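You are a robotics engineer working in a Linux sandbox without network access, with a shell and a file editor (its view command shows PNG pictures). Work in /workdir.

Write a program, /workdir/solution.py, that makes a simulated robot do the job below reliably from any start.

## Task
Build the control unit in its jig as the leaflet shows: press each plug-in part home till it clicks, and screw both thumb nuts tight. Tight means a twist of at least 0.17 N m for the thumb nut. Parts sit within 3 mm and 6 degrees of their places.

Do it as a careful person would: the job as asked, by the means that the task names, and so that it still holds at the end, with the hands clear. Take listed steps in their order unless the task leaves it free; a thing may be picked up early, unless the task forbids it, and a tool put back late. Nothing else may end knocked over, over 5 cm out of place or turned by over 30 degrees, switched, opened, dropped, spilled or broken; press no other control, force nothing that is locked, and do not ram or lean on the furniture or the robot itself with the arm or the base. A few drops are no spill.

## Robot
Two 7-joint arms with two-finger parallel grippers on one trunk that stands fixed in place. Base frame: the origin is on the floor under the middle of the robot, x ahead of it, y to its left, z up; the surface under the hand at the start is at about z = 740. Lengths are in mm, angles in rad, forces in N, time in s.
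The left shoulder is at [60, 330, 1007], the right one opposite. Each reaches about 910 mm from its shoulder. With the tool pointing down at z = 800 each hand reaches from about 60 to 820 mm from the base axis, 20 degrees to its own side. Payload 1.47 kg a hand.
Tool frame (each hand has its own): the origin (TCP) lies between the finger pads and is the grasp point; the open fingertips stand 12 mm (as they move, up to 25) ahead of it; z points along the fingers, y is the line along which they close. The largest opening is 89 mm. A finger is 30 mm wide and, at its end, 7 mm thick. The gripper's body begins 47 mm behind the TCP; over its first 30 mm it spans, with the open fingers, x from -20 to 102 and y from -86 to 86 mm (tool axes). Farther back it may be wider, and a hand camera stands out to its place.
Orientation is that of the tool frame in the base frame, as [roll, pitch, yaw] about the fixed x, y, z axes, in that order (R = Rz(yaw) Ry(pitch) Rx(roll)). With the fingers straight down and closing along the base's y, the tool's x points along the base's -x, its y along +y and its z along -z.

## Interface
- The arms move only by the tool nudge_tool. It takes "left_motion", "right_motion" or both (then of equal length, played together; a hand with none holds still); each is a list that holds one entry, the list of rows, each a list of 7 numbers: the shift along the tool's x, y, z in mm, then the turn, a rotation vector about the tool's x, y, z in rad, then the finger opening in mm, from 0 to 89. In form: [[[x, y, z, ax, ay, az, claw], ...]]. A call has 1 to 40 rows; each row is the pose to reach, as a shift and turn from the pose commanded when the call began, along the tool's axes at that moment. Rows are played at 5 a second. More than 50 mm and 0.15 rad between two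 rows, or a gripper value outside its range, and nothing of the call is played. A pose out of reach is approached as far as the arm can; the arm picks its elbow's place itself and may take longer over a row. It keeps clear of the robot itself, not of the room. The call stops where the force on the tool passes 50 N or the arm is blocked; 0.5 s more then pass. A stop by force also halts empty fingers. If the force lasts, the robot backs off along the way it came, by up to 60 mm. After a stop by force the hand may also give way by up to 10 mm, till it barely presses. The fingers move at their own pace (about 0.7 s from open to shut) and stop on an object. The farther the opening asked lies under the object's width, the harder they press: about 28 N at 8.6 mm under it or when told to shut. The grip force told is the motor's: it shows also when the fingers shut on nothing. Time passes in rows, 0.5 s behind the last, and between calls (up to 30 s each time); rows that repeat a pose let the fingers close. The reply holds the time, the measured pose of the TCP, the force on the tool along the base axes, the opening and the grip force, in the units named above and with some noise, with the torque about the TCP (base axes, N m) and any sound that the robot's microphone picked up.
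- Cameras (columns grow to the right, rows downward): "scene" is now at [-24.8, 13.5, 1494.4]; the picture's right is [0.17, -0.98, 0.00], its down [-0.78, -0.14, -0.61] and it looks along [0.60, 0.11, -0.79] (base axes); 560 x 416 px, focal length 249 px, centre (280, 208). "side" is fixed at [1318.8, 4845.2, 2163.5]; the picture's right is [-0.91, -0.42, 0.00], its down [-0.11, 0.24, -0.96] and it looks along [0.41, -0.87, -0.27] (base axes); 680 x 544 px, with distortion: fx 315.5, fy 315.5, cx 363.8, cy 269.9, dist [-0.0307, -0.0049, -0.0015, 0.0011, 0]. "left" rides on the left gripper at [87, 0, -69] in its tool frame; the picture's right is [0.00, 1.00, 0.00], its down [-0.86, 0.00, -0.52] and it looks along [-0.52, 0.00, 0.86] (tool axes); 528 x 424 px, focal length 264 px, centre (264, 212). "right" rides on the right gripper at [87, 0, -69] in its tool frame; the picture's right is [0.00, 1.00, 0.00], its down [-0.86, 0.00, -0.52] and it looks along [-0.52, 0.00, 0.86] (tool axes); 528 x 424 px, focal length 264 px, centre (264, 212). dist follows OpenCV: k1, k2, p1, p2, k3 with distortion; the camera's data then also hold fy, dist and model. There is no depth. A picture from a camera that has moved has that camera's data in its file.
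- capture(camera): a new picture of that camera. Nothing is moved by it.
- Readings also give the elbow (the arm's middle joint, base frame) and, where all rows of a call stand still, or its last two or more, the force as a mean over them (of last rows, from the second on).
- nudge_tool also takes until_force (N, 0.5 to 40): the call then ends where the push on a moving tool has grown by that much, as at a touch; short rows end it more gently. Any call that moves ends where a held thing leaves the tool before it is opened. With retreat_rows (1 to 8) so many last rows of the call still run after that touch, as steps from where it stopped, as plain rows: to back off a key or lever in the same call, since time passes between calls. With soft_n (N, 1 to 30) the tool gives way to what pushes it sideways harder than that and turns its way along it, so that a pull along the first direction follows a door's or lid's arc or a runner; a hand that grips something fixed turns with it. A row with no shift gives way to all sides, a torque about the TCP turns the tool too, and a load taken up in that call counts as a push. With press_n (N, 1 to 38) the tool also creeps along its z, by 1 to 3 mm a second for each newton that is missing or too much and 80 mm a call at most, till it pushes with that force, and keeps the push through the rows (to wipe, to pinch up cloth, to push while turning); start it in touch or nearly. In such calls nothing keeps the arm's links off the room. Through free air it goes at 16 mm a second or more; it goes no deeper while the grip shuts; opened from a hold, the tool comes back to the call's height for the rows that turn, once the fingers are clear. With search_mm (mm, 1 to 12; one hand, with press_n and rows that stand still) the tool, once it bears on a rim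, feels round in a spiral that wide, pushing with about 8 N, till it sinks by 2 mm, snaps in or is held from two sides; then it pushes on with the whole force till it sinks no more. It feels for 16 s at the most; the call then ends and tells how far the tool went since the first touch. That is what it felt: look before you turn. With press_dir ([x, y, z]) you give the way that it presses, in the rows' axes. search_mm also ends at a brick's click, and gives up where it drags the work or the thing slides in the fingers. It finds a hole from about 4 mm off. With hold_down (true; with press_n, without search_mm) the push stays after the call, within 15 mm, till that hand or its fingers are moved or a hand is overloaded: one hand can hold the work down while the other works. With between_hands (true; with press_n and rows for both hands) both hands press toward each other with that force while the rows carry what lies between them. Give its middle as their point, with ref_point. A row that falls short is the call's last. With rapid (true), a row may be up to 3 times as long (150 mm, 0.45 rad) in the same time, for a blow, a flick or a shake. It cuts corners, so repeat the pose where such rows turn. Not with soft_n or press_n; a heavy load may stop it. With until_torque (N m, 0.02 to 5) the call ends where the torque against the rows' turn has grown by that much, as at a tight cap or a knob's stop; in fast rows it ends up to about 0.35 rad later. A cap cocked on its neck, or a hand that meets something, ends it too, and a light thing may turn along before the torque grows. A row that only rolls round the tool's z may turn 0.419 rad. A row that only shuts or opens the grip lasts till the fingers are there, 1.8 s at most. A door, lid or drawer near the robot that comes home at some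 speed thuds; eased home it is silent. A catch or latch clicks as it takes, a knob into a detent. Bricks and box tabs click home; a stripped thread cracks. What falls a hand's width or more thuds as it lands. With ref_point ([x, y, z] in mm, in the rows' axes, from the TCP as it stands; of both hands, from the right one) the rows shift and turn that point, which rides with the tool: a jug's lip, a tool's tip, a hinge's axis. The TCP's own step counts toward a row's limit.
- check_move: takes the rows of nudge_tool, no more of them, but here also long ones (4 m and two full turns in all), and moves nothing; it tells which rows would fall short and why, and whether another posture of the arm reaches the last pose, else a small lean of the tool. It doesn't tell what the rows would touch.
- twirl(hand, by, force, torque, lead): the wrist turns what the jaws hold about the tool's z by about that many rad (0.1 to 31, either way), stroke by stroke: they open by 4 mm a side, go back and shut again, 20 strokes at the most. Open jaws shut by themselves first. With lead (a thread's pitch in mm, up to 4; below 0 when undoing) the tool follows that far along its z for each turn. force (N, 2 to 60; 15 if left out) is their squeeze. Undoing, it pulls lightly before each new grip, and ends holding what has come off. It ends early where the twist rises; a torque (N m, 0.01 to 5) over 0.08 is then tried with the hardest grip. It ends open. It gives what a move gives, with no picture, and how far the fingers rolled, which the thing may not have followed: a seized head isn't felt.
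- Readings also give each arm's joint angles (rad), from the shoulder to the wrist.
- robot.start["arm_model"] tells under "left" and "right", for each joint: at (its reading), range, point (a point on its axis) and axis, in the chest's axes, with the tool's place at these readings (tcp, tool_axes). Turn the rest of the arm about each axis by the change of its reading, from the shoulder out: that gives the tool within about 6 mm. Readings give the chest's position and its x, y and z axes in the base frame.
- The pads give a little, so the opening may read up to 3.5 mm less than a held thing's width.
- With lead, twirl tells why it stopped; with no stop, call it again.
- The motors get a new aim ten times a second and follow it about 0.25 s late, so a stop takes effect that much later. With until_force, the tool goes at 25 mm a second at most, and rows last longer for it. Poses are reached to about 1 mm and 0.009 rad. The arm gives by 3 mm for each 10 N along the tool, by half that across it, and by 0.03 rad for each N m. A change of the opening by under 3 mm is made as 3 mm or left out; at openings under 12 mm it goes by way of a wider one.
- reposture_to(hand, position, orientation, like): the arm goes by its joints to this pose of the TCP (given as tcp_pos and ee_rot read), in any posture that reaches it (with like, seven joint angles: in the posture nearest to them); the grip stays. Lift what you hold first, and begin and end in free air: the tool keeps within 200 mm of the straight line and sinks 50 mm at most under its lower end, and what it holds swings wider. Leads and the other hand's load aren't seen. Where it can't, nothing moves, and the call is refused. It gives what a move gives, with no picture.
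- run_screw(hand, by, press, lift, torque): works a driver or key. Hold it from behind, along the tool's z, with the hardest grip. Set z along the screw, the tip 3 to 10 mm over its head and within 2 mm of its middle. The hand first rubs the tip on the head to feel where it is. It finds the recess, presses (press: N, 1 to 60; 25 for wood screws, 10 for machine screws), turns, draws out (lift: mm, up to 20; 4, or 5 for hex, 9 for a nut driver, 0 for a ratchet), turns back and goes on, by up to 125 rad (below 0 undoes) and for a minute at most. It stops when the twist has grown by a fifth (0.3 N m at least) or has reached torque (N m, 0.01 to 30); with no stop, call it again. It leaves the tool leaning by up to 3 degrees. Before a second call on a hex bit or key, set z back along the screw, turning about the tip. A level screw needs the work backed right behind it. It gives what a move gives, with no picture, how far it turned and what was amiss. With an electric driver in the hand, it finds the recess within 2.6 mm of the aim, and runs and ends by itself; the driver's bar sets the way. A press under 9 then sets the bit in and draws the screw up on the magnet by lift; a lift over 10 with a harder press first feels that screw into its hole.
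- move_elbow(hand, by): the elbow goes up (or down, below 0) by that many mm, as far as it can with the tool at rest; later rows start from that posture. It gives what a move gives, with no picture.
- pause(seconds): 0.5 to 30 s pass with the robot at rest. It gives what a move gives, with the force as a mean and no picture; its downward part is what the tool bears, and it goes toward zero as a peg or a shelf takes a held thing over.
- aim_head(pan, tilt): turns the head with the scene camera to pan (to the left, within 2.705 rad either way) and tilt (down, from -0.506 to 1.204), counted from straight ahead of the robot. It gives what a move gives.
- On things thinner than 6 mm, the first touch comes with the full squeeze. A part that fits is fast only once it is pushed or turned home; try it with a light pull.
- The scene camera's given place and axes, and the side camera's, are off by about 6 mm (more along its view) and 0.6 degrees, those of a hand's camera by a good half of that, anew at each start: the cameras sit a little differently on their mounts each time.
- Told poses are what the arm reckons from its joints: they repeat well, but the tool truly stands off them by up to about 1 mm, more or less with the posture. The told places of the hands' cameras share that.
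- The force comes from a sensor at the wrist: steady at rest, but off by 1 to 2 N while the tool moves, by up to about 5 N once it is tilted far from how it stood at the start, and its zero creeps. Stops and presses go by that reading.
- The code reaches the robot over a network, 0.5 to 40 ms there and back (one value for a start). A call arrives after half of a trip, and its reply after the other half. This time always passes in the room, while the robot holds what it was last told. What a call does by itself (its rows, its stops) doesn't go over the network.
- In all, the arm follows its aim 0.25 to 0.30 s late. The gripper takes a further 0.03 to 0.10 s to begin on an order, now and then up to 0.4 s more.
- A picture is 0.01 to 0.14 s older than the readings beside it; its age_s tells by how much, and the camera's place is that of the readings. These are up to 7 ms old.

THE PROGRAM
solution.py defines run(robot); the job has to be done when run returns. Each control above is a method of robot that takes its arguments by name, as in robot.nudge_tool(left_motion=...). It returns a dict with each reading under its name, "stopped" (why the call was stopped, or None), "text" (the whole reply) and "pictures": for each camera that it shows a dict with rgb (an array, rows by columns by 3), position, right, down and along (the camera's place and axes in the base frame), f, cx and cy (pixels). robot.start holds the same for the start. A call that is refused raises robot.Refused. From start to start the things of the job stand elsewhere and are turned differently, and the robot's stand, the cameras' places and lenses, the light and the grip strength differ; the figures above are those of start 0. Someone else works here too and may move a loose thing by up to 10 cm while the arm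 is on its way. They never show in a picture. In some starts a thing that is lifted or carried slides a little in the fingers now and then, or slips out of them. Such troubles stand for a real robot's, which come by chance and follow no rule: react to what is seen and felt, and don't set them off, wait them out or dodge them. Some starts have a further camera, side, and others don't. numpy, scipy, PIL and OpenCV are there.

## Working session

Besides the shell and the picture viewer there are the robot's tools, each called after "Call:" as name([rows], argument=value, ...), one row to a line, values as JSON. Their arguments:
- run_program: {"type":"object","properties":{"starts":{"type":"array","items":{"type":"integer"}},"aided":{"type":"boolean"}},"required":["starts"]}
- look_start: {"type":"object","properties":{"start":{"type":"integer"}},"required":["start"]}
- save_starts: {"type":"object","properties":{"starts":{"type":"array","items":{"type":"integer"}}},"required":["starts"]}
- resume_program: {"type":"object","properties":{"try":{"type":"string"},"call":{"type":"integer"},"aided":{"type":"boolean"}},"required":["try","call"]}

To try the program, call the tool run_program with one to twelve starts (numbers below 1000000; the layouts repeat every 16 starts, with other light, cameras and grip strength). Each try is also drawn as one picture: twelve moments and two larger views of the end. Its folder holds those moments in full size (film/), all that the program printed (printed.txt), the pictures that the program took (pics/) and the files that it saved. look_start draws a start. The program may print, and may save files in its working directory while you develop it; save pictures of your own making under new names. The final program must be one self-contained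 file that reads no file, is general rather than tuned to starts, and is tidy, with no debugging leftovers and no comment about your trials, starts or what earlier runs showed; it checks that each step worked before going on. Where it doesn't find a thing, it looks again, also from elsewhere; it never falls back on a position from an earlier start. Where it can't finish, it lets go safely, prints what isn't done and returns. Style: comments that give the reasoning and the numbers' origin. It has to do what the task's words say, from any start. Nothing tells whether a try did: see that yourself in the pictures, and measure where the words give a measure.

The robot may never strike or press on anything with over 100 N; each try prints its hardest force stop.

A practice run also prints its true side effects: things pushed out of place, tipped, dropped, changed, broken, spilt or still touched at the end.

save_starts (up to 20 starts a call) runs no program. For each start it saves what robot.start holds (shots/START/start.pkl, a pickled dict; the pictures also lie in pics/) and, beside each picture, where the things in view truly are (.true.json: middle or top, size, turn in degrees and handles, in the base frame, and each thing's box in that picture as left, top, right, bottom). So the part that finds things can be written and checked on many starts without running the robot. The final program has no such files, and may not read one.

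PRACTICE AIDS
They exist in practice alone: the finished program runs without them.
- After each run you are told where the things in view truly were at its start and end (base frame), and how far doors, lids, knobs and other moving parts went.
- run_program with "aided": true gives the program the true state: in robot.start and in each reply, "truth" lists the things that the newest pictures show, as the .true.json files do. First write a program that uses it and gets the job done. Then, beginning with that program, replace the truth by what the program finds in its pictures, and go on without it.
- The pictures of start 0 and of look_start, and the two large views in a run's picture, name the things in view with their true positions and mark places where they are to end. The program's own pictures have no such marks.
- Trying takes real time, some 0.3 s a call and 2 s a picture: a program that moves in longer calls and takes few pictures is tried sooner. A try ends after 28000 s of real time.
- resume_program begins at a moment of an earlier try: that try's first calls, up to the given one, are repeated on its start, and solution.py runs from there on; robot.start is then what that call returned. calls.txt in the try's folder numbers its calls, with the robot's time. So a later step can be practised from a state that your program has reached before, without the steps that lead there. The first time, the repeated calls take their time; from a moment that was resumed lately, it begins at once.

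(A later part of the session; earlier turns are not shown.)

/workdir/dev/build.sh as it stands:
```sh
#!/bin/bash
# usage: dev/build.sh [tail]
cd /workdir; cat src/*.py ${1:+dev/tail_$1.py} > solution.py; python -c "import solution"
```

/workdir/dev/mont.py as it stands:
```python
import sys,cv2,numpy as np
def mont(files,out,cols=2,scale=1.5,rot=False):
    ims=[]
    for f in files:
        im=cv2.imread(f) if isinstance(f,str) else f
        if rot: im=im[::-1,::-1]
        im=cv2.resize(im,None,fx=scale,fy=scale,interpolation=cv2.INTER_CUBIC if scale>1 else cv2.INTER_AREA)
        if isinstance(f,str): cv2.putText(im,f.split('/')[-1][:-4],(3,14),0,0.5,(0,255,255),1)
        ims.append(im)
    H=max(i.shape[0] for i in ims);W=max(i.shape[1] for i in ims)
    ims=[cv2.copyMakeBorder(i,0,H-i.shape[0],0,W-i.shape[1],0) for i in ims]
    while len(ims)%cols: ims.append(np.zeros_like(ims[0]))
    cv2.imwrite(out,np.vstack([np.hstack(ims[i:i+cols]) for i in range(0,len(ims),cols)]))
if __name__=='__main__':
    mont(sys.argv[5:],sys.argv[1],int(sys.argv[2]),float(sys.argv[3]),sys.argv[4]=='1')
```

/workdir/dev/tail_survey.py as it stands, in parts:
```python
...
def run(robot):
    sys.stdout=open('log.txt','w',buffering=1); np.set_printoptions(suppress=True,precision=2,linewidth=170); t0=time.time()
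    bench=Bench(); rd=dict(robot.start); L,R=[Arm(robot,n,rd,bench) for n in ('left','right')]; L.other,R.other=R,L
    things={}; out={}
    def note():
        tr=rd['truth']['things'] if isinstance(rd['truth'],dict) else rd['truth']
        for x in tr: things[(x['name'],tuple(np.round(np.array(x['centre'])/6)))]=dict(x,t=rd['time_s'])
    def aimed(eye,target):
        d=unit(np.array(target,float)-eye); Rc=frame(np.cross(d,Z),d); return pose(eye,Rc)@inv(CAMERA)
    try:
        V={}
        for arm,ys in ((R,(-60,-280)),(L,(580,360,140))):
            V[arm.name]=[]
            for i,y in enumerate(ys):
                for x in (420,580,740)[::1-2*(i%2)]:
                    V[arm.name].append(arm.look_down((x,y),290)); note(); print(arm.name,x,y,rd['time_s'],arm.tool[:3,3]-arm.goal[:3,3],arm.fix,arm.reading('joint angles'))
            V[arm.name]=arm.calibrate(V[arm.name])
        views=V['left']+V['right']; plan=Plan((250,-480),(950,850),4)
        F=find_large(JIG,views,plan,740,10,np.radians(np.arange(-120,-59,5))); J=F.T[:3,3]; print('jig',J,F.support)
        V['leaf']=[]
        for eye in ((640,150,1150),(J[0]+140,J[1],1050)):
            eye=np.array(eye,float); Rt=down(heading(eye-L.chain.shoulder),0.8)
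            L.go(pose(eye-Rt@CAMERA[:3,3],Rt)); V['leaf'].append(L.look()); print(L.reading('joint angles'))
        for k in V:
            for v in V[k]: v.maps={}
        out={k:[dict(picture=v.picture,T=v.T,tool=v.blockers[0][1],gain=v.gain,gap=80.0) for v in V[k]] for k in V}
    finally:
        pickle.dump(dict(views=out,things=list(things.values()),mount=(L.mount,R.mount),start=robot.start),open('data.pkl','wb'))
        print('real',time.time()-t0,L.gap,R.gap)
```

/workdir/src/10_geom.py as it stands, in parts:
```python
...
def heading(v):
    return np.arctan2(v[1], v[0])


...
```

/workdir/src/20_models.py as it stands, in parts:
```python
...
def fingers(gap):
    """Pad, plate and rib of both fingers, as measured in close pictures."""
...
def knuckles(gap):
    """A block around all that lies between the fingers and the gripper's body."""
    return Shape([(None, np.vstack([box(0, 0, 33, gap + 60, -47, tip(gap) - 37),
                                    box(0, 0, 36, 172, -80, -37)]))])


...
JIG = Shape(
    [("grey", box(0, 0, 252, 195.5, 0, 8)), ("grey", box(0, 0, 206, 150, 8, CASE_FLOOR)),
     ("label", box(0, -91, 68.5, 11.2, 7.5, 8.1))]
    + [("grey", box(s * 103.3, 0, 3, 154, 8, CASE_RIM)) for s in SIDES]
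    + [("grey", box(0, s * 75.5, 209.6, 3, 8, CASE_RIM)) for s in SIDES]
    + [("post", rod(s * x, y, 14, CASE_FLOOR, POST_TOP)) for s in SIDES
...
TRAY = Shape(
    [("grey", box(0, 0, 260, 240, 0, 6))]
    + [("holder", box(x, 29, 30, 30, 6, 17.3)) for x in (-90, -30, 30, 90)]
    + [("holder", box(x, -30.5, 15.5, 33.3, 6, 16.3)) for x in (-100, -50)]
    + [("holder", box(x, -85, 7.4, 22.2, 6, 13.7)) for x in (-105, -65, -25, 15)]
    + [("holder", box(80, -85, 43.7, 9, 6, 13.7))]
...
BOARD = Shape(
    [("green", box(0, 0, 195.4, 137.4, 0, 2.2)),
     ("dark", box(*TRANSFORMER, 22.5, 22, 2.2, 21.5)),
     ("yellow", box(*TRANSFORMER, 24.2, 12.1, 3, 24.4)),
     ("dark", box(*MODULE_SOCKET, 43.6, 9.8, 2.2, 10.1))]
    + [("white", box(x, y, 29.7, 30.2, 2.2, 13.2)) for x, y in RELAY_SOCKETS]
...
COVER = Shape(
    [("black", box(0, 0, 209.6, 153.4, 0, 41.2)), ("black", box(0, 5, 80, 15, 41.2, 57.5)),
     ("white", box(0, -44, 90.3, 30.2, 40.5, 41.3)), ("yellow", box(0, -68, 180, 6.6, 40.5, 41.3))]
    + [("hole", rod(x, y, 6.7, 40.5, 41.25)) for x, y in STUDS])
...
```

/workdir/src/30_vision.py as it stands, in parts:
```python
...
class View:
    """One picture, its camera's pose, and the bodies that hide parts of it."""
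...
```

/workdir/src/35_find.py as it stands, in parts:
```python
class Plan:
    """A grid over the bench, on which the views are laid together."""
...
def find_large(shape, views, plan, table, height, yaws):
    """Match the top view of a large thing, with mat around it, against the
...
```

```bash
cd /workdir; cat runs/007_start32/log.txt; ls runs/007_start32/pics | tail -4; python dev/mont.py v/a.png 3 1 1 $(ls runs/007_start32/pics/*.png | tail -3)
```

```text
right 420 -60 8.5 [ 0.36 -0.27  0.25] [ 0.46 -1.44 -0.56] [ 0.62 -0.45  0.02  2.69  0.02  0.56 -0.01]
right 580 -60 10.3 [ 1.1  -0.39  0.49] [ 0.02 -1.3  -1.19] [ 0.52  0.02 -0.04  2.23  0.    0.54  0.  ]
right 740 -60 12.2 [ 0.89 -0.08  0.56] [-0.21 -0.96 -0.92] [ 0.46  0.48 -0.1   1.6   0.07  0.71 -0.04]
right 740 -280 14.2 [-0.5   0.3  -0.07] [ 0.2  -1.16 -0.63] [ 0.27  0.32 -0.21  1.85  0.11  0.63 -0.07]
right 580 -280 16.0 [-1.    0.59 -0.28] [ 0.41 -1.24 -0.73] [ 0.3  -0.2  -0.2   2.47 -0.09  0.51  0.07]
right 420 -280 17.9 [-0.47 -0.25 -0.28] [ 0.39 -1.27 -0.9 ] [ 0.27 -0.87 -0.14  2.93 -0.17  0.73  0.13]
left 420 580 21.9 [-0.11  0.12  0.45] [-0.87  0.11  0.55] [-0.68 -0.5   0.08  2.73  0.08  0.56 -0.06]
left 580 580 23.7 [ 0.46 -0.03 -0.1 ] [-0.4   0.02  0.34] [-0.61 -0.    0.17  2.26  0.    0.53 -0.  ]
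left 740 580 25.6 [ 0.5  -0.35 -0.31] [-0.76 -0.25  0.48] [-0.53  0.47  0.21  1.64 -0.14  0.7   0.09]
left 740 360 27.7 [-0.55 -0.39 -0.37] [-0.82  0.01  0.73] [-0.34  0.33  0.32  1.85 -0.17  0.63  0.11]
left 580 360 29.5 [-0.15  0.26 -0.72] [-1.12  0.15  0.75] [-0.38 -0.2   0.32  2.47  0.12  0.52 -0.09]
left 420 360 31.3 [ 0.14 -0.22  0.3 ] [-1.24  0.18  0.36] [-0.29 -0.89  0.23  2.93  0.28  0.74 -0.2 ]
left 420 140 33.3 [-0.59 -0.52  0.51] [-0.47  0.28  0.61] [ 0.1  -0.68  0.41  2.8   0.43  0.66 -0.31]
left 580 140 35.1 [0.47 0.05 0.75] [-1.    0.51  0.45] [-0.17 -0.09  0.52  2.35  0.08  0.52 -0.05]
left 740 140 36.9 [-0.18 -0.31 -0.8 ] [-0.67  0.34  0.95] [-0.09  0.43  0.42  1.72 -0.27  0.69  0.17]
jig [562.67 296.85 740.61] 0.33360518262708405
[-0.21 -0.02  0.51  2.24  0.05  0.13 -0.04]
[-0.02  0.28  0.01  2.17 -0.44 -0.11  0.39]
real 35.035157442092896 80.0 80.0
042_left.json
042_left.png
045_left.json
045_left.png
```

View /workdir/v/a.png

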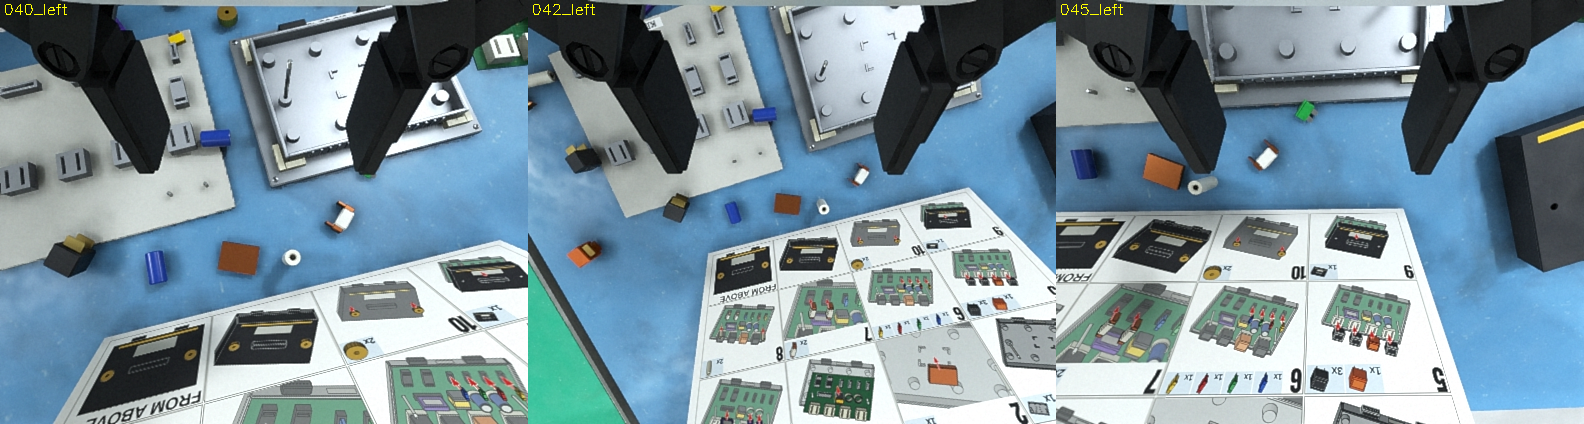

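```bash
cd /workdir; sed -i 's/(J\[0\]+140,J\[1\],1050)/(J[0]+165,J[1]-50,1045)/' dev/tail_survey.py; dev/build.sh survey
```

```text
(no output)
```

Call:
run_program(starts=[33,34,35,36,37,38,39,40,41,42,43,44], aided=true)

```text
start 33: the program ran to its end; ended at 42 s after 38 calls; force stops 0; side effects: none; picture: runs/008_start33/film.png
truly, at the start (base frame, mm): copper block middle [737.0, -53.0, 747.0], turned 150.0 degrees; power board middle [571.0, 632.0, 752.0], turned -175.0 degrees; unit cover middle [811.0, 587.0, 769.0], turned 57.0 degrees; white spacer middle [484.0, 256.0, 761.0], turned -18.0 degrees; white spacer middle [740.0, 195.0, 761.0], turned 68.0 degrees; black relay middle [436.0, 206.0, 754.0], turned -57.0 degrees; orange relay middle [484.0, 70.0, 760.0], turned 159.0 degrees; black relay middle [643.0, -195.0, 754.0], turned -68.0 degrees; black relay middle [656.0, -112.0, 760.0], turned -120.0 degrees; yellow fuse middle [819.0, -31.0, 742.0], turned 63.0 degrees; red fuse middle [475.0, 152.0, 742.0], turned -110.0 degrees; green fuse middle [469.0, 113.0, 742.0], turned -5.0 degrees; blue fuse middle [448.0, -88.0, 742.0], turned 50.0 degrees; bus link middle [475.0, 325.0, 746.0], turned -73.0 degrees; bus link middle [770.0, 327.0, 746.0], turned -24.0 degrees; logic module middle [467.0, 0.0, 749.0], turned -41.0 degrees
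truly, at the end (base frame, mm): copper block middle [737.0, -53.0, 747.0], turned 150.0 degrees; power board middle [571.0, 632.0, 752.0], turned -175.0 degrees; unit cover middle [811.0, 587.0, 769.0], turned 57.0 degrees; white spacer middle [484.0, 256.0, 761.0], turned -18.0 degrees; white spacer middle [740.0, 195.0, 761.0], turned 68.0 degrees; black relay middle [436.0, 206.0, 754.0], turned -57.0 degrees; orange relay middle [484.0, 70.0, 760.0], turned 159.0 degrees; black relay middle [643.0, -195.0, 754.0], turned -68.0 degrees; black relay middle [656.0, -112.0, 760.0], turned -120.0 degrees; yellow fuse middle [819.0, -31.0, 742.0], turned 63.0 degrees; bus link middle [475.0, 325.0, 746.0], turned -73.0 degrees; logic module middle [467.0, 0.0, 749.0], turned -41.0 degrees; blue capacitor middle [522.0, -169.0, 755.0], turned -48.0 degrees; thumb nut middle [766.0, 130.0, 747.0], turned 82.0 degrees; blue capacitor middle [535.0, -33.0, 755.0], turned -33.0 degrees; thumb nut middle [712.0, 109.0, 747.0], turned 177.0 degrees

start 34: the program ran to its end; ended at 42 s after 38 calls; force stops 0; side effects: none; picture: runs/008_start34/film.png
truly, at the start (base frame, mm): copper block middle [677.0, 54.0, 744.0], turned 7.0 degrees; power board middle [457.0, 603.0, 752.0], turned -120.0 degrees; unit cover middle [759.0, 534.0, 769.0], turned 111.0 degrees; white spacer middle [461.0, -155.0, 767.0], turned 106.0 degrees; white spacer middle [620.0, 175.0, 761.0], turned -100.0 degrees; black relay middle [663.0, 244.0, 754.0], turned 102.0 degrees; orange relay middle [482.0, -205.0, 760.0], turned -114.0 degrees; black relay middle [577.0, -112.0, 760.0], turned 118.0 degrees; black relay middle [793.0, -129.0, 754.0], turned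 -56.0 degrees; yellow fuse middle [391.0, 51.0, 742.0], turned 102.0 degrees; red fuse middle [326.0, -104.0, 742.0], turned 80.0 degrees; green fuse middle [710.0, -43.0, 742.0], turned -153.0 degrees; blue fuse middle [412.0, -109.0, 757.0], turned -90.0 degrees; bus link middle [368.0, 118.0, 746.0], turned -80.0 degrees; bus link middle [353.0, 170.0, 746.0], turned -106.0 degrees; logic module middle [595.0, 35.0, 749.0], turned -92.0 degrees
truly, at the end (base frame, mm): copper block middle [677.0, 54.0, 744.0], turned 7.0 degrees; power board middle [457.0, 603.0, 752.0], turned -120.0 degrees; unit cover middle [759.0, 534.0, 769.0], turned 111.0 degrees; white spacer middle [461.0, -155.0, 767.0], turned 106.0 degrees; white spacer middle [620.0, 175.0, 761.0], turned -100.0 degrees; black relay middle [663.0, 244.0, 754.0], turned 102.0 degrees; orange relay middle [482.0, -205.0, 760.0], turned -114.0 degrees; black relay middle [577.0, -112.0, 760.0], turned 118.0 degrees; black relay middle [793.0, -129.0, 754.0], turned -56.0 degrees; green fuse middle [710.0, -43.0, 742.0], turned -153.0 degrees; bus link middle [368.0, 118.0, 746.0], turned -80.0 degrees; bus link middle [353.0, 170.0, 746.0], turned -106.0 degrees; logic module middle [595.0, 35.0, 749.0], turned -92.0 degrees; blue capacitor middle [657.0, 113.0, 749.0], turned 72.0 degrees; thumb nut middle [709.0, 132.0, 747.0], turned 36.0 degrees; blue capacitor middle [396.0, -273.0, 749.0], turned -64.0 degrees

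start 35: the program ran to its end; ended at 41 s after 38 calls; force stops 0; side effects: none; picture: runs/008_start35/film.png
truly, at the start (base frame, mm): copper block middle [697.0, 126.0, 744.0], turned -179.0 degrees; power board middle [399.0, 532.0, 752.0], turned 82.0 degrees; unit cover middle [618.0, 595.0, 769.0], turned 121.0 degrees; white spacer middle [613.0, 20.0, 767.0], turned 31.0 degrees; white spacer middle [599.0, -233.0, 761.0], turned -103.0 degrees; black relay middle [368.0, 224.0, 754.0], turned 152.0 degrees; orange relay middle [568.0, 97.0, 757.0], turned 72.0 degrees; black relay middle [695.0, 322.0, 754.0], turned 46.0 degrees; black relay middle [631.0, 333.0, 756.0], turned 3.0 degrees; yellow fuse middle [381.0, -113.0, 748.0], turned -175.0 degrees; red fuse middle [571.0, 45.0, 748.0], turned -63.0 degrees; green fuse middle [562.0, -23.0, 748.0], turned -40.0 degrees; blue fuse middle [368.0, 341.0, 742.0], turned 177.0 degrees; bus link middle [370.0, 169.0, 746.0], turned 129.0 degrees; bus link middle [343.0, 15.0, 746.0], turned 156.0 degrees; logic module middle [462.0, -278.0, 744.0], turned 140.0 degrees
truly, at the end (base frame, mm): copper block middle [697.0, 126.0, 744.0], turned -179.0 degrees; power board middle [399.0, 532.0, 752.0], turned 82.0 degrees; unit cover middle [618.0, 595.0, 769.0], turned 121.0 degrees; white spacer middle [613.0, 20.0, 767.0], turned 31.0 degrees; white spacer middle [599.0, -233.0, 761.0], turned -103.0 degrees; black relay middle [368.0, 224.0, 754.0], turned 152.0 degrees; orange relay middle [568.0, 97.0, 757.0], turned 72.0 degrees; black relay middle [695.0, 322.0, 754.0], turned 46.0 degrees; black relay middle [631.0, 333.0, 756.0], turned 3.0 degrees; yellow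 fuse middle [381.0, -113.0, 748.0], turned -175.0 degrees; green fuse middle [562.0, -23.0, 748.0], turned -40.0 degrees; bus link middle [370.0, 169.0, 746.0], turned 129.0 degrees; bus link middle [343.0, 15.0, 746.0], turned 156.0 degrees; logic module middle [462.0, -278.0, 744.0], turned 140.0 degrees; blue capacitor middle [532.0, -254.0, 749.0], turned -31.0 degrees; thumb nut middle [373.0, -63.0, 750.0], turned -172.0 degrees

start 36: the program ran to its end; ended at 41 s after 38 calls; force stops 0; side effects: none; picture: runs/008_start36/film.png
truly, at the start (base frame, mm): copper block middle [641.0, -270.0, 750.0], turned -81.0 degrees; power board middle [481.0, 448.0, 752.0], turned -85.0 degrees; unit cover middle [695.0, 517.0, 769.0], turned 168.0 degrees; white spacer middle [498.0, -352.0, 761.0], turned -52.0 degrees; white spacer middle [397.0, 163.0, 761.0], turned 82.0 degrees; black relay middle [412.0, -163.0, 757.0], turned 180.0 degrees; orange relay middle [749.0, -146.0, 754.0], turned -4.0 degrees; black relay middle [396.0, 70.0, 754.0], turned -103.0 degrees; black relay middle [552.0, -272.0, 760.0], turned -75.0 degrees; yellow fuse middle [424.0, 2.0, 742.0], turned 46.0 degrees; red fuse middle [406.0, 268.0, 742.0], turned -79.0 degrees; green fuse middle [646.0, -344.0, 742.0], turned 16.0 degrees; blue fuse middle [398.0, -288.0, 742.0], turned 157.0 degrees; bus link middle [537.0, -84.0, 752.0], turned -114.0 degrees; bus link middle [731.0, 95.0, 746.0], turned -39.0 degrees; logic module middle [741.0, -223.0, 744.0], turned 53.0 degrees
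truly, at the end (base frame, mm): copper block middle [641.0, -270.0, 750.0], turned -81.0 degrees; power board middle [481.0, 448.0, 752.0], turned -85.0 degrees; unit cover middle [695.0, 517.0, 769.0], turned 168.0 degrees; white spacer middle [498.0, -352.0, 761.0], turned -52.0 degrees; white spacer middle [397.0, 163.0, 761.0], turned 82.0 degrees; black relay middle [412.0, -163.0, 757.0], turned 180.0 degrees; orange relay middle [749.0, -146.0, 754.0], turned -4.0 degrees; black relay middle [396.0, 70.0, 754.0], turned -103.0 degrees; black relay middle [552.0, -272.0, 760.0], turned -75.0 degrees; red fuse middle [406.0, 268.0, 742.0], turned -79.0 degrees; blue fuse middle [398.0, -288.0, 742.0], turned 157.0 degrees; bus link middle [537.0, -84.0, 752.0], turned -114.0 degrees; bus link middle [731.0, 95.0, 746.0], turned -39.0 degrees; logic module middle [741.0, -223.0, 744.0], turned 53.0 degrees; blue capacitor middle [684.0, -102.0, 752.0], turned 144.0 degrees; thumb nut middle [403.0, -61.0, 747.0], turned 155.0 degrees

start 37: the program ran to its end; ended at 41 s after 38 calls; force stops 0; side effects: none; picture: runs/008_start37/film.png
truly, at the start (base frame, mm): copper block middle [470.0, -140.0, 748.0], turned 84.0 degrees; power board middle [565.0, 540.0, 752.0], turned -78.0 degrees; unit cover middle [779.0, 522.0, 769.0], turned -4.0 degrees; white spacer middle [766.0, 95.0, 761.0], turned 12.0 degrees; white spacer middle [448.0, 150.0, 761.0], turned 5.0 degrees; black relay middle [732.0, 206.0, 754.0], turned -163.0 degrees; orange relay middle [576.0, -188.0, 758.0], turned -96.0 degrees; black relay middle [532.0, -190.0, 758.0], turned -92.0 degrees; black relay middle [740.0, -229.0, 754.0], turned 163.0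 degrees; yellow fuse middle [811.0, -132.0, 742.0], turned -123.0 degrees; red fuse middle [444.0, 68.0, 742.0], turned 23.0 degrees; green fuse middle [804.0, -6.0, 742.0], turned -55.0 degrees; blue fuse middle [557.0, 94.0, 742.0], turned 39.0 degrees; bus link middle [829.0, -66.0, 746.0], turned -120.0 degrees; bus link middle [468.0, -234.0, 746.0], turned -154.0 degrees; logic module middle [450.0, 227.0, 744.0], turned 152.0 degrees
truly, at the end (base frame, mm): copper block middle [470.0, -140.0, 748.0], turned 84.0 degrees; power board middle [565.0, 540.0, 752.0], turned -78.0 degrees; unit cover middle [779.0, 522.0, 769.0], turned -4.0 degrees; white spacer middle [448.0, 150.0, 761.0], turned 5.0 degrees; black relay middle [732.0, 206.0, 754.0], turned -163.0 degrees; orange relay middle [576.0, -188.0, 758.0], turned -96.0 degrees; black relay middle [532.0, -190.0, 758.0], turned -92.0 degrees; black relay middle [740.0, -229.0, 754.0], turned 163.0 degrees; yellow fuse middle [811.0, -132.0, 742.0], turned -123.0 degrees; green fuse middle [804.0, -6.0, 742.0], turned -55.0 degrees; bus link middle [829.0, -66.0, 746.0], turned -120.0 degrees; bus link middle [468.0, -234.0, 746.0], turned -154.0 degrees; logic module middle [450.0, 227.0, 744.0], turned 152.0 degrees; blue capacitor middle [452.0, 20.0, 749.0], turned 123.0 degrees; thumb nut middle [532.0, -86.0, 753.0], turned -82.0 degrees; leaflet middle [967.0, 183.0, 873.0], turned -90.0 degrees

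start 38: the program ran to its end; ended at 42 s after 38 calls; force stops 0; side effects: none; picture: runs/008_start38/film.png
truly, at the start (base frame, mm): copper block middle [604.0, -146.0, 750.0], turned -4.0 degrees; power board middle [531.0, 513.0, 752.0], turned -92.0 degrees; unit cover middle [791.0, 471.0, 769.0], turned -79.0 degrees; white spacer middle [344.0, 159.0, 761.0], turned -161.0 degrees; white spacer middle [378.0, 211.0, 761.0], turned -91.0 degrees; black relay middle [487.0, -326.0, 754.0], turned 68.0 degrees; orange relay middle [352.0, -43.0, 754.0], turned -85.0 degrees; black relay middle [682.0, -93.0, 754.0], turned 48.0 degrees; black relay middle [690.0, 176.0, 754.0], turned 128.0 degrees; yellow fuse middle [488.0, -88.0, 748.0], turned 86.0 degrees; red fuse middle [622.0, 266.0, 742.0], turned -128.0 degrees; green fuse middle [344.0, 31.0, 742.0], turned 29.0 degrees; blue fuse middle [396.0, -95.0, 748.0], turned 24.0 degrees; bus link middle [591.0, -312.0, 746.0], turned -4.0 degrees; bus link middle [455.0, -274.0, 746.0], turned 75.0 degrees; logic module middle [381.0, -135.0, 750.0], turned 178.0 degrees
truly, at the end (base frame, mm): copper block middle [604.0, -146.0, 750.0], turned -4.0 degrees; power board middle [531.0, 513.0, 752.0], turned -92.0 degrees; unit cover middle [791.0, 471.0, 769.0], turned -79.0 degrees; white spacer middle [344.0, 159.0, 761.0], turned -161.0 degrees; white spacer middle [378.0, 211.0, 761.0], turned -91.0 degrees; black relay middle [487.0, -326.0, 754.0], turned 68.0 degrees; orange relay middle [352.0, -43.0, 754.0], turned -85.0 degrees; black relay middle [682.0, -93.0, 754.0], turned 48.0 degrees; black relay middle [690.0, 176.0, 754.0], turned 128.0 degrees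; red fuse middle [622.0, 266.0, 742.0], turned -128.0 degrees; blue fuse middle [396.0, -95.0, 748.0], turned 24.0 degrees; bus link middle [591.0, -312.0, 746.0], turned -4.0 degrees; bus link middle [455.0, -274.0, 746.0], turned 75.0 degrees; logic module middle [381.0, -135.0, 750.0], turned 178.0 degrees; blue capacitor middle [467.0, -22.0, 755.0], turned -4.0 degrees; thumb nut middle [684.0, 17.0, 747.0], turned -178.0 degrees

start 39: the program ran to its end; ended at 40 s after 38 calls; force stops 0; side effects: none; picture: runs/008_start39/film.png
truly, at the start (base frame, mm): copper block middle [668.0, -248.0, 750.0], turned -55.0 degrees; power board middle [458.0, 490.0, 752.0], turned -96.0 degrees; unit cover middle [661.0, 482.0, 769.0], turned 180.0 degrees; white spacer middle [652.0, -195.0, 767.0], turned 140.0 degrees; white spacer middle [589.0, -144.0, 767.0], turned -104.0 degrees; black relay middle [385.0, -155.0, 754.0], turned 44.0 degrees; orange relay middle [538.0, -231.0, 760.0], turned -94.0 degrees; black relay middle [704.0, 52.0, 754.0], turned 164.0 degrees; black relay middle [726.0, -231.0, 754.0], turned 98.0 degrees; yellow fuse middle [490.0, -42.0, 748.0], turned 19.0 degrees; red fuse middle [410.0, 45.0, 742.0], turned 25.0 degrees; green fuse middle [398.0, -207.0, 742.0], turned 117.0 degrees; blue fuse middle [408.0, -40.0, 742.0], turned -137.0 degrees; bus link middle [521.0, -357.0, 746.0], turned 71.0 degrees; bus link middle [464.0, -237.0, 757.0], turned 116.0 degrees; logic module middle [642.0, -133.0, 750.0], turned -53.0 degrees
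truly, at the end (base frame, mm): copper block middle [668.0, -248.0, 750.0], turned -55.0 degrees; power board middle [458.0, 490.0, 752.0], turned -96.0 degrees; unit cover middle [661.0, 482.0, 769.0], turned 180.0 degrees; white spacer middle [652.0, -195.0, 767.0], turned 140.0 degrees; white spacer middle [589.0, -144.0, 767.0], turned -104.0 degrees; black relay middle [385.0, -155.0, 754.0], turned 44.0 degrees; orange relay middle [538.0, -231.0, 760.0], turned -94.0 degrees; black relay middle [704.0, 52.0, 754.0], turned 164.0 degrees; black relay middle [726.0, -231.0, 754.0], turned 98.0 degrees; green fuse middle [398.0, -207.0, 742.0], turned 117.0 degrees; bus link middle [521.0, -357.0, 746.0], turned 71.0 degrees; bus link middle [464.0, -237.0, 757.0], turned 116.0 degrees; logic module middle [642.0, -133.0, 750.0], turned -53.0 degrees; blue capacitor middle [585.0, 5.0, 749.0], turned 137.0 degrees; thumb nut middle [510.0, -174.0, 753.0], turned 74.0 degrees; blue capacitor middle [729.0, -159.0, 749.0], turned -73.0 degrees

start 40: the program ran to its end; ended at 41 s after 38 calls; force stops 0; side effects: none; picture: runs/008_start40/film.png
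truly, at the start (base frame, mm): copper block middle [339.0, 12.0, 744.0], turned -14.0 degrees; power board middle [444.0, 589.0, 752.0], turned 87.0 degrees; unit cover middle [692.0, 585.0, 769.0], turned -73.0 degrees; white spacer middle [681.0, -105.0, 761.0], turned -142.0 degrees; white spacer middle [521.0, 104.0, 761.0], turned -61.0 degrees; black relay middle [667.0, 2.0, 754.0], turned 2.0 degrees; orange relay middle [578.0, -231.0, 754.0], turned 40.0 degrees; black relay middle [751.0, -128.0, 754.0], turned -38.0 degrees; black relay middle [363.0, 84.0, 754.0], turned 135.0 degrees; yellow fuse middle [693.0, 173.0, 742.0], turned -62.0 degrees; red fuse middle [694.0, 224.0, 742.0], turned -95.0 degrees; green fuse middle [650.0, 141.0, 742.0], turned 84.0 degrees; blue fuse middle [682.0, -44.0, 742.0], turned 1.0 degrees; bus link middle [362.0, 211.0, 746.0], turned 33.0 degrees; bus link middle [673.0, 272.0, 746.0], turned -148.0 degrees; logic module middle [575.0, -142.0, 750.0], turned -67.0 degrees
truly, at the end (base frame, mm): copper block middle [339.0, 12.0, 744.0], turned -14.0 degrees; power board middle [444.0, 589.0, 752.0], turned 87.0 degrees; unit cover middle [692.0, 585.0, 769.0], turned -73.0 degrees; white spacer middle [681.0, -105.0, 761.0], turned -142.0 degrees; white spacer middle [521.0, 104.0, 761.0], turned -61.0 degrees; black relay middle [667.0, 2.0, 754.0], turned 2.0 degrees; orange relay middle [578.0, -231.0, 754.0], turned 40.0 degrees; black relay middle [751.0, -128.0, 754.0], turned -38.0 degrees; black relay middle [363.0, 84.0, 754.0], turned 135.0 degrees; yellow fuse middle [693.0, 173.0, 742.0], turned -62.0 degrees; red fuse middle [694.0, 224.0, 742.0], turned -95.0 degrees; green fuse middle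 [650.0, 141.0, 742.0], turned 84.0 degrees; blue fuse middle [682.0, -44.0, 742.0], turned 1.0 degrees; bus link middle [362.0, 211.0, 746.0], turned 33.0 degrees; bus link middle [673.0, 272.0, 746.0], turned -148.0 degrees; logic module middle [575.0, -142.0, 750.0], turned -67.0 degrees

start 41: the program ran to its end; ended at 43 s after 38 calls; force stops 0; side effects: none; picture: runs/008_start41/film.png
truly, at the start (base frame, mm): copper block middle [758.0, 153.0, 744.0], turned -8.0 degrees; power board middle [514.0, 488.0, 752.0], turned -120.0 degrees; unit cover middle [775.0, 470.0, 769.0], turned 11.0 degrees; white spacer middle [395.0, -101.0, 761.0], turned 11.0 degrees; white spacer middle [400.0, 83.0, 761.0], turned 64.0 degrees; black relay middle [636.0, -76.0, 760.0], turned 0.0 degrees; orange relay middle [501.0, -170.0, 760.0], turned 156.0 degrees; black relay middle [625.0, -298.0, 754.0], turned 102.0 degrees; black relay middle [496.0, -287.0, 754.0], turned 116.0 degrees; yellow fuse middle [431.0, -61.0, 748.0], turned -178.0 degrees; red fuse middle [673.0, -11.0, 747.0], turned 0.0 degrees; green fuse middle [417.0, 224.0, 742.0], turned -14.0 degrees; blue fuse middle [502.0, -25.0, 748.0], turned -169.0 degrees; bus link middle [687.0, -66.0, 748.0], turned -44.0 degrees; bus link middle [717.0, -119.0, 746.0], turned -94.0 degrees; logic module middle [757.0, -39.0, 744.0], turned 60.0 degrees
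truly, at the end (base frame, mm): copper block middle [758.0, 153.0, 744.0], turned -8.0 degrees; power board middle [514.0, 488.0, 752.0], turned -120.0 degrees; unit cover middle [775.0, 470.0, 769.0], turned 11.0 degrees; black relay middle [636.0, -76.0, 760.0], turned 0.0 degrees; red fuse middle [673.0, -11.0, 747.0], turned 0.0 degrees; bus link middle [687.0, -66.0, 748.0], turned -44.0 degrees; bus link middle [717.0, -119.0, 746.0], turned -94.0 degrees; logic module middle [757.0, -39.0, 744.0], turned 60.0 degrees; blue capacitor middle [723.0, 44.0, 749.0], turned -34.0 degrees; thumb nut middle [577.0, 55.0, 747.0], turned -87.0 degrees; blue capacitor middle [772.0, -206.0, 749.0], turned 32.0 degrees; thumb nut middle [394.0, -215.0, 747.0], turned -71.0 degrees; leaflet middle [905.0, 74.0, 873.0], turned -90.0 degrees; unit case middle [554.0, 200.0, 781.0], turned -90.0 degrees; unit parts holder middle [550.0, -100.0, 748.0], turned -90.0 degrees

start 42: the program ran to its end; ended at 40 s after 38 calls; force stops 0; side effects: none; picture: runs/008_start42/film.png
truly, at the start (base frame, mm): copper block middle [688.0, -246.0, 750.0], turned -90.0 degrees; power board middle [545.0, 405.0, 752.0], turned -92.0 degrees; unit cover middle [762.0, 492.0, 769.0], turned 146.0 degrees; white spacer middle [535.0, -358.0, 761.0], turned 139.0 degrees; white spacer middle [493.0, -144.0, 767.0], turned -99.0 degrees; black relay middle [767.0, -289.0, 754.0], turned -133.0 degrees; orange relay middle [742.0, -121.0, 756.0], turned 0.0 degrees; black relay middle [657.0, -318.0, 754.0], turned -111.0 degrees; black relay middle [632.0, 3.0, 754.0], turned 113.0 degrees; yellow fuse middle [442.0, -313.0, 742.0], turned -93.0 degrees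; red fuse middle [753.0, -229.0, 742.0], turned 157.0 degrees; green fuse middle [529.0, -72.0, 748.0], turned -51.0 degrees; blue fuse middle [465.0, 48.0, 742.0], turned -135.0 degrees; bus link middle [785.0, 110.0, 746.0], turned -106.0 degrees; bus link middle [564.0, -171.0, 752.0], turned 68.0 degrees; logic module middle [492.0, -16.0, 749.0], turned 43.0 degrees
truly, at the end (base frame, mm): copper block middle [688.0, -246.0, 750.0], turned -90.0 degrees; power board middle [545.0, 405.0, 752.0], turned -92.0 degrees; unit cover middle [762.0, 492.0, 769.0], turned 146.0 degrees; white spacer middle [535.0, -358.0, 761.0], turned 139.0 degrees; white spacer middle [493.0, -144.0, 767.0], turned -99.0 degrees; black relay middle [767.0, -289.0, 754.0], turned -133.0 degrees; orange relay middle [742.0, -121.0, 756.0], turned 0.0 degrees; black relay middle [657.0, -318.0, 754.0], turned -111.0 degrees; black relay middle [632.0, 3.0, 754.0], turned 113.0 degrees; yellow fuse middle [442.0, -313.0, 742.0], turned -93.0 degrees; red fuse middle [753.0, -229.0, 742.0], turned 157.0 degrees; bus link middle [785.0, 110.0, 746.0], turned -106.0 degrees; bus link middle [564.0, -171.0, 752.0], turned 68.0 degrees; logic module middle [492.0, -16.0, 749.0], turned 43.0 degrees; blue capacitor middle [446.0, -168.0, 749.0], turned 114.0 degrees; blue capacitor middle [750.0, 52.0, 749.0], turned -142.0 degrees

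start 43: the program ran to its end; ended at 42 s after 39 calls; force stops 0; side effects: none; picture: runs/008_start43/film.png
truly, at the start (base frame, mm): copper block middle [735.0, -71.0, 744.0], turned 80.0 degrees; power board middle [417.0, 456.0, 752.0], turned -91.0 degrees; unit cover middle [629.0, 563.0, 769.0], turned 73.0 degrees; white spacer middle [451.0, -120.0, 767.0], turned -41.0 degrees; white spacer middle [704.0, -265.0, 761.0], turned 81.0 degrees; black relay middle [536.0, 46.0, 756.0], turned 117.0 degrees; orange relay middle [686.0, 92.0, 754.0], turned -147.0 degrees; black relay middle [633.0, 275.0, 754.0], turned -24.0 degrees; black relay middle [401.0, -13.0, 760.0], turned 168.0 degrees; yellow fuse middle [353.0, 135.0, 742.0], turned -1.0 degrees; red fuse middle [345.0, 306.0, 742.0], turned -168.0 degrees; green fuse middle [345.0, 79.0, 742.0], turned -158.0 degrees; blue fuse middle [622.0, -305.0, 742.0], turned 25.0 degrees; bus link middle [619.0, 62.0, 746.0], turned -10.0 degrees; bus link middle [536.0, -238.0, 750.0], turned -90.0 degrees; logic module middle [757.0, -183.0, 744.0], turned -76.0 degrees
truly, at the end (base frame, mm): copper block middle [735.0, -71.0, 744.0], turned 80.0 degrees; power board middle [417.0, 456.0, 752.0], turned -91.0 degrees; unit cover middle [629.0, 563.0, 769.0], turned 73.0 degrees; white spacer middle [451.0, -120.0, 767.0], turned -41.0 degrees; white spacer middle [704.0, -265.0, 761.0], turned 81.0 degrees; black relay middle [536.0, 46.0, 756.0], turned 117.0 degrees; orange relay middle [686.0, 92.0, 754.0], turned -147.0 degrees; black relay middle [633.0, 275.0, 754.0], turned -24.0 degrees; black relay middle [401.0, -13.0, 760.0], turned 168.0 degrees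; bus link middle [619.0, 62.0, 746.0], turned -10.0 degrees; bus link middle [536.0, -238.0, 750.0], turned -90.0 degrees; logic module middle [757.0, -183.0, 744.0], turned -76.0 degrees; blue capacitor middle [663.0, -73.0, 749.0], turned -110.0 degrees; thumb nut middle [342.0, -199.0, 747.0], turned 97.0 degrees; blue capacitor middle [539.0, -38.0, 755.0], turned -99.0 degrees; thumb nut middle [384.0, -122.0, 753.0], turned 167.0 degrees

start 44: the program ran to its end; ended at 40 s after 38 calls; force stops 0; side effects: none; picture: runs/008_start44/film.png
truly, at the start (base frame, mm): copper block middle [514.0, -209.0, 744.0], turned 37.0 degrees; power board middle [476.0, 617.0, 752.0], turned -80.0 degrees; unit cover middle [686.0, 677.0, 769.0], turned 180.0 degrees; white spacer middle [773.0, 32.0, 761.0], turned -105.0 degrees; white spacer middle [620.0, -216.0, 761.0], turned -66.0 degrees; black relay middle [528.0, 7.0, 760.0], turned 46.0 degrees; orange relay middle [737.0, -139.0, 754.0], turned -84.0 degrees; black relay middle [514.0, -75.0, 760.0], turned -75.0 degrees; black relay middle [444.0, -157.0, 754.0], turned 9.0 degrees; yellow fuse middle [660.0, 59.0, 748.0], turned -86.0 degrees; red fuse middle [445.0, -39.0, 748.0], turned -77.0 degrees; green fuse middle [771.0, -22.0, 742.0], turned -93.0 degrees; blue fuse middle [502.0, 81.0, 748.0], turned -26.0 degrees; bus link middle [541.0, -129.0, 752.0], turned -98.0 degrees; bus link middle [418.0, 228.0, 746.0], turned 68.0 degrees; logic module middle [722.0, 63.0, 744.0], turned 39.0 degrees
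truly, at the end (base frame, mm): copper block middle [514.0, -209.0, 744.0], turned 37.0 degrees; power board middle [476.0, 617.0, 752.0], turned -80.0 degrees; unit cover middle [686.0, 677.0, 769.0], turned 180.0 degrees; white spacer middle [773.0, 32.0, 761.0], turned -105.0 degrees; white spacer middle [620.0, -216.0, 761.0], turned -66.0 degrees; black relay middle [528.0, 7.0, 760.0], turned 46.0 degrees; orange relay middle [737.0, -139.0, 754.0], turned -84.0 degrees; black relay middle [514.0, -75.0, 760.0], turned -75.0 degrees; black relay middle [444.0, -157.0, 754.0], turned 9.0 degrees; yellow fuse middle [660.0, 59.0, 748.0], turned -86.0 degrees; green fuse middle [771.0, -22.0, 742.0], turned -93.0 degrees; bus link middle [541.0, -129.0, 752.0], turned -98.0 degrees; bus link middle [418.0, 228.0, 746.0], turned 68.0 degrees; logic module middle [722.0, 63.0, 744.0], turned 39.0 degrees; blue capacitor middle [404.0, 288.0, 749.0], turned 35.0 degrees; thumb nut middle [734.0, 197.0, 747.0], turned -7.0 degrees
```

Call:
run_program(starts=[45,46,47], aided=true)

```text
start 45: the program ran to its end; ended at 42 s after 38 calls; force stops 0; side effects: none; picture: runs/009_start45/film.png
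truly, at the start (base frame, mm): copper block middle [586.0, -154.0, 750.0], turned 82.0 degrees; power board middle [464.0, 514.0, 752.0], turned -115.0 degrees; unit cover middle [742.0, 492.0, 769.0], turned 6.0 degrees; white spacer middle [654.0, 112.0, 761.0], turned 91.0 degrees; white spacer middle [355.0, 247.0, 761.0], turned 119.0 degrees; black relay middle [522.0, 20.0, 760.0], turned 79.0 degrees; orange relay middle [745.0, -178.0, 754.0], turned 30.0 degrees; black relay middle [624.0, -55.0, 759.0], turned 0.0 degrees; black relay middle [370.0, 65.0, 754.0], turned -62.0 degrees; yellow fuse middle [681.0, -223.0, 742.0], turned -126.0 degrees; red fuse middle [698.0, 115.0, 742.0], turned 92.0 degrees; green fuse middle [336.0, 311.0, 742.0], turned 129.0 degrees; blue fuse middle [653.0, 154.0, 742.0], turned -164.0 degrees; bus link middle [425.0, -315.0, 746.0], turned 39.0 degrees; bus link middle [661.0, -157.0, 746.0], turned -103.0 degrees; logic module middle [477.0, -85.0, 750.0], turned -127.0 degrees
truly, at the end (base frame, mm): copper block middle [586.0, -154.0, 750.0], turned 82.0 degrees; power board middle [464.0, 514.0, 752.0], turned -115.0 degrees; unit cover middle [742.0, 492.0, 769.0], turned 6.0 degrees; white spacer middle [654.0, 112.0, 761.0], turned 91.0 degrees; white spacer middle [355.0, 247.0, 761.0], turned 119.0 degrees; black relay middle [522.0, 20.0, 760.0], turned 79.0 degrees; orange relay middle [745.0, -178.0, 754.0], turned 30.0 degrees; black relay middle [624.0, -55.0, 759.0], turned 0.0 degrees; black relay middle [370.0, 65.0, 754.0], turned -62.0 degrees; red fuse middle [698.0, 115.0, 742.0], turned 92.0 degrees; blue fuse middle [653.0, 154.0, 742.0], turned -164.0 degrees; bus link middle [425.0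, -315.0, 746.0], turned 39.0 degrees; bus link middle [661.0, -157.0, 746.0], turned -103.0 degrees; logic module middle [477.0, -85.0, 750.0], turned -127.0 degrees; blue capacitor middle [480.0, -164.0, 755.0], turned -79.0 degrees; thumb nut middle [713.0, 273.0, 747.0], turned 67.0 degrees

start 46: the program ran to its end; ended at 41 s after 38 calls; force stops 0; side effects: none; picture: runs/009_start46/film.png
truly, at the start (base frame, mm): copper block middle [514.0, -179.0, 744.0], turned -3.0 degrees; power board middle [460.0, 576.0, 752.0], turned -17.0 degrees; unit cover middle [735.0, 604.0, 769.0], turned -136.0 degrees; white spacer middle [684.0, 154.0, 761.0], turned 149.0 degrees; white spacer middle [670.0, 65.0, 761.0], turned 166.0 degrees; black relay middle [475.0, 20.0, 760.0], turned 69.0 degrees; orange relay middle [384.0, 88.0, 760.0], turned 165.0 degrees; black relay middle [655.0, 334.0, 754.0], turned 104.0 degrees; black relay middle [703.0, -107.0, 754.0], turned 104.0 degrees; yellow fuse middle [628.0, -91.0, 745.0], turned 0.0 degrees; red fuse middle [655.0, 262.0, 742.0], turned -80.0 degrees; green fuse middle [642.0, 216.0, 742.0], turned 162.0 degrees; blue fuse middle [363.0, 146.0, 742.0], turned -57.0 degrees; bus link middle [575.0, 0.0, 752.0], turned -179.0 degrees; bus link middle [594.0, -206.0, 746.0], turned -44.0 degrees; logic module middle [432.0, -39.0, 750.0], turned -160.0 degrees
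truly, at the end (base frame, mm): copper block middle [514.0, -179.0, 744.0], turned -3.0 degrees; power board middle [460.0, 576.0, 752.0], turned -17.0 degrees; unit cover middle [735.0, 604.0, 769.0], turned -136.0 degrees; white spacer middle [684.0, 154.0, 761.0], turned 149.0 degrees; white spacer middle [670.0, 65.0, 761.0], turned 166.0 degrees; black relay middle [475.0, 20.0, 760.0], turned 69.0 degrees; orange relay middle [384.0, 88.0, 760.0], turned 165.0 degrees; black relay middle [655.0, 334.0, 754.0], turned 104.0 degrees; black relay middle [703.0, -107.0, 754.0], turned 104.0 degrees; red fuse middle [655.0, 262.0, 742.0], turned -80.0 degrees; green fuse middle [642.0, 216.0, 742.0], turned 162.0 degrees; blue fuse middle [363.0, 146.0, 742.0], turned -57.0 degrees; bus link middle [575.0, 0.0, 752.0], turned -179.0 degrees; bus link middle [594.0, -206.0, 746.0], turned -44.0 degrees; logic module middle [432.0, -39.0, 750.0], turned -160.0 degrees; blue capacitor middle [559.0, 48.0, 755.0], turned -3.0 degrees

start 47: the program ran to its end; ended at 41 s after 38 calls; force stops 0; side effects: none; picture: runs/009_start47/film.png
truly, at the start (base frame, mm): copper block middle [514.0, -205.0, 744.0], turned -55.0 degrees; power board middle [463.0, 554.0, 752.0], turned -80.0 degrees; unit cover middle [711.0, 662.0, 769.0], turned 124.0 degrees; white spacer middle [398.0, 50.0, 761.0], turned 128.0 degrees; white spacer middle [588.0, 124.0, 767.0], turned 2.0 degrees; black relay middle [416.0, 306.0, 754.0], turned -21.0 degrees; orange relay middle [685.0, 27.0, 754.0], turned -41.0 degrees; black relay middle [793.0, -24.0, 754.0], turned -132.0 degrees; black relay middle [394.0, -21.0, 754.0], turned -95.0 degrees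; yellow fuse middle [650.0, -38.0, 748.0], turned -176.0 degrees; red fuse middle [714.0, 173.0, 742.0], turned -106.0 degrees; green fuse middle [504.0, 125.0, 748.0], turned 74.0 degrees; blue fuse middle [778.0, 33.0, 742.0], turned 163.0 degrees; bus link middle [726.0, 367.0, 746.0], turned 134.0 degrees; bus link middle [780.0, 198.0, 746.0], turned -27.0 degrees; logic module middle [694.0, -182.0, 744.0], turned 69.0 degrees
truly, at the end (base frame, mm): copper block middle [514.0, -205.0, 744.0], turned -55.0 degrees; power board middle [463.0, 554.0, 752.0], turned -80.0 degrees; unit cover middle [711.0, 662.0, 769.0], turned 124.0 degrees; white spacer middle [398.0, 50.0, 761.0], turned 128.0 degrees; white spacer middle [588.0, 124.0, 767.0], turned 2.0 degrees; black relay middle [416.0, 306.0, 754.0], turned -21.0 degrees; orange relay middle [685.0, 27.0, 754.0], turned -41.0 degrees; black relay middle [793.0, -24.0, 754.0], turned -132.0 degrees; black relay middle [394.0, -21.0, 754.0], turned -95.0 degrees; red fuse middle [714.0, 173.0, 742.0], turned -106.0 degrees; blue fuse middle [778.0, 33.0, 742.0], turned 163.0 degrees; bus link middle [726.0, 367.0, 746.0], turned 134.0 degrees; bus link middle [780.0, 198.0, 746.0], turned -27.0 degrees; logic module middle [694.0, -182.0, 744.0], turned 69.0 degrees; blue capacitor middle [417.0, 88.0, 749.0], turned -5.0 degrees; thumb nut middle [764.0, 265.0, 747.0], turned -3.0 degrees
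```

```bash
cd /workdir
cat >> dev/lib.py <<'E'
def load_survey(s):
    D=pickle.load(open(glob.glob(f'/workdir/runs/00[789]_start{s}/data.pkl')[0],'rb'))
    V={k:[View(e['picture'],e['T'],[(fingers(e['gap']),e['tool']),(knuckles(e['gap']),e['tool'])],e['gain']) for e in E] for k,E in D['views'].items()}
    return D,V
E
cat > /tmp/a.py <<'E'
import sys; sys.path.insert(0,'/workdir/dev')
from lib import *
for s in range(32,48):
    D,V=load_survey(s); W=V['left']+V['right']; plan=Plan((250,-480),(950,850),4); o=f'{s} n={len(D["things"])}'
    for n,sh,h,yaws in (('jig',JIG,10,np.arange(-120,-59,5)),('tray',TRAY,6,np.arange(-120,-59,5)),('board',BOARD,8,np.arange(0,360,6)),('cover',COVER,41,np.arange(0,360,6))):
        F=find_large(sh,W,plan,740,h,np.radians(yaws)); tr=[t for t in D['things'] if n in t['name']]
        p=F.T[:3,3]-[0,0,740]; y=np.degrees(heading(F.T[:3,0]))
        if tr: p[:2]-=tr[0]['centre'][:2]; y=(y-tr[0]['yaw']+180)%360-180
        o+=f' |{n[0]} {p[0]:.0f} {p[1]:.0f} {p[2]:.1f} {y:.0f} {F.support:.2f}'
    print(o,[(t['centre'],t['yaw']) for t in D['things'] if 'leaf' in t['name']])
print([t for t in load_survey(41)[0]['things'] if t['name'][:4] in ('leaf','unit')])
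E
python /tmp/a.py
```

```text
32 n=19 |j 563 297 0.6 -90 0.33 |t 551 -4 0.1 -90 0.28 |b 4 -1 1.4 -0 0.40 |c 4 -1 1.6 -0 0.56 []
33 n=20 |j 610 250 -1.2 -90 0.37 |t 600 -55 -1.0 -90 0.27 |b -1 -0 -0.2 -0 0.50 |c -0 0 -0.9 -0 0.50 []
34 n=19 |j 508 203 5.0 -90 0.22 |t 499 -99 -3.3 -90 0.32 |b -4 1 5.1 -0 0.27 |c -3 1 4.2 -0 0.26 []
35 n=19 |j 512 250 5.5 -90 0.30 |t 500 -50 -6.5 -90 0.29 |b 2 1 5.3 -0 0.30 |c 2 1 6.2 -0 0.42 []
36 n=17 |j 558 150 -0.9 -90 0.33 |t 547 -147 -9.2 -90 0.31 |b -1 -1 -0.4 -0 0.37 |c -2 -2 -1.3 -0 0.49 []
37 n=23 |j 612 252 3.1 -90 0.31 |t 603 -49 0.5 -90 0.21 |b -1 2 2.8 -0 0.32 |c 1 2 3.5 0 0.48 [([967.0, 183.0, 873.0], -90.0)]
38 n=18 |j 509 200 -0.8 -90 0.41 |t 501 -99 -2.5 -90 0.38 |b -1 1 -0.4 -0 0.48 |c -1 1 -0.8 -0 0.53 []
39 n=17 |j 557 152 -2.0 -90 0.24 |t 550 -155 -4.8 -90 0.34 |b -4 -0 -1.3 -1 0.36 |c -3 -1 -2.1 -1 0.25 []
40 n=20 |j 511 249 -0.2 -90 0.37 |t 501 -49 -2.9 -90 0.20 |b 1 -0 -1.0 -0 0.29 |c 1 1 -0.7 1 0.37 []
41 n=22 |j 561 201 2.7 -90 0.33 |t 549 -100 -7.3 -90 0.29 |b 1 1 2.6 -0 0.40 |c 1 0 2.9 -0 0.49 [([905.0, 74.0, 873.0], -90.0)]
42 n=20 |j 609 154 2.2 -90 0.28 |t 597 -150 -1.2 -90 0.31 |b -3 3 2.6 0 0.28 |c -2 3 2.7 -0 0.42 []
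43 n=20 |j 507 200 -0.1 -90 0.35 |t 501 -101 0.4 -90 0.33 |b -4 -1 0.5 0 0.36 |c -3 -1 -0.0 0 0.46 []
44 n=21 |j 560 301 -2.5 -90 0.37 |t 550 3 3.5 -90 0.26 |b -1 1 -3.1 0 0.43 |c -1 1 -2.6 0 0.48 []
45 n=22 |j 510 202 -2.2 -90 0.35 |t 498 -103 -2.4 -90 0.34 |b -2 2 -0.5 1 0.42 |c -1 2 -2.1 0 0.43 []
46 n=20 |j 510 299 -0.9 -90 0.36 |t 500 -0 -0.0 -90 0.32 |b -0 -1 -1.0 -0 0.38 |c -1 -1 -1.3 0 0.55 []
47 n=21 |j 559 300 0.7 -90 0.30 |t 550 0 -1.1 -90 0.27 |b -1 1 1.6 0 0.37 |c -1 0 1.5 0 0.55 []
[{'name': 'unit cover', 'centre': [775.0, 470.0, 769.0], 'size': [210.0, 154.0, 58.0], 'yaw': 11.0, 'tilt': 0, 'foot_top_z': [740.0, 798.0], 't': 38.1}, {'name': 'unit case', 'centre': [554.0, 200.0, 781.0], 'size': [210.0, 165.0, 67.0], 'yaw': -90.0, 'tilt': 0, 'foot_top_z': [748.0, 815.0], 't': 36.4}, {'name': 'leaflet', 'centre': [905.0, 74.0, 873.0], 'size': [420.0, 193.0, 265.0], 'yaw': -90.0, 'tilt': 0, 'foot_top_z': [740.0, 1005.0], 't': 36.4}, {'name': 'unit parts holder', 'centre': [550.0, -100.0, 748.0], 'size': [260.0, 240.0, 17.0], 'yaw': -90.0, 'tilt': 0, 'foot_top_z': [740.0, 757.0], 't': 36.4}]
```

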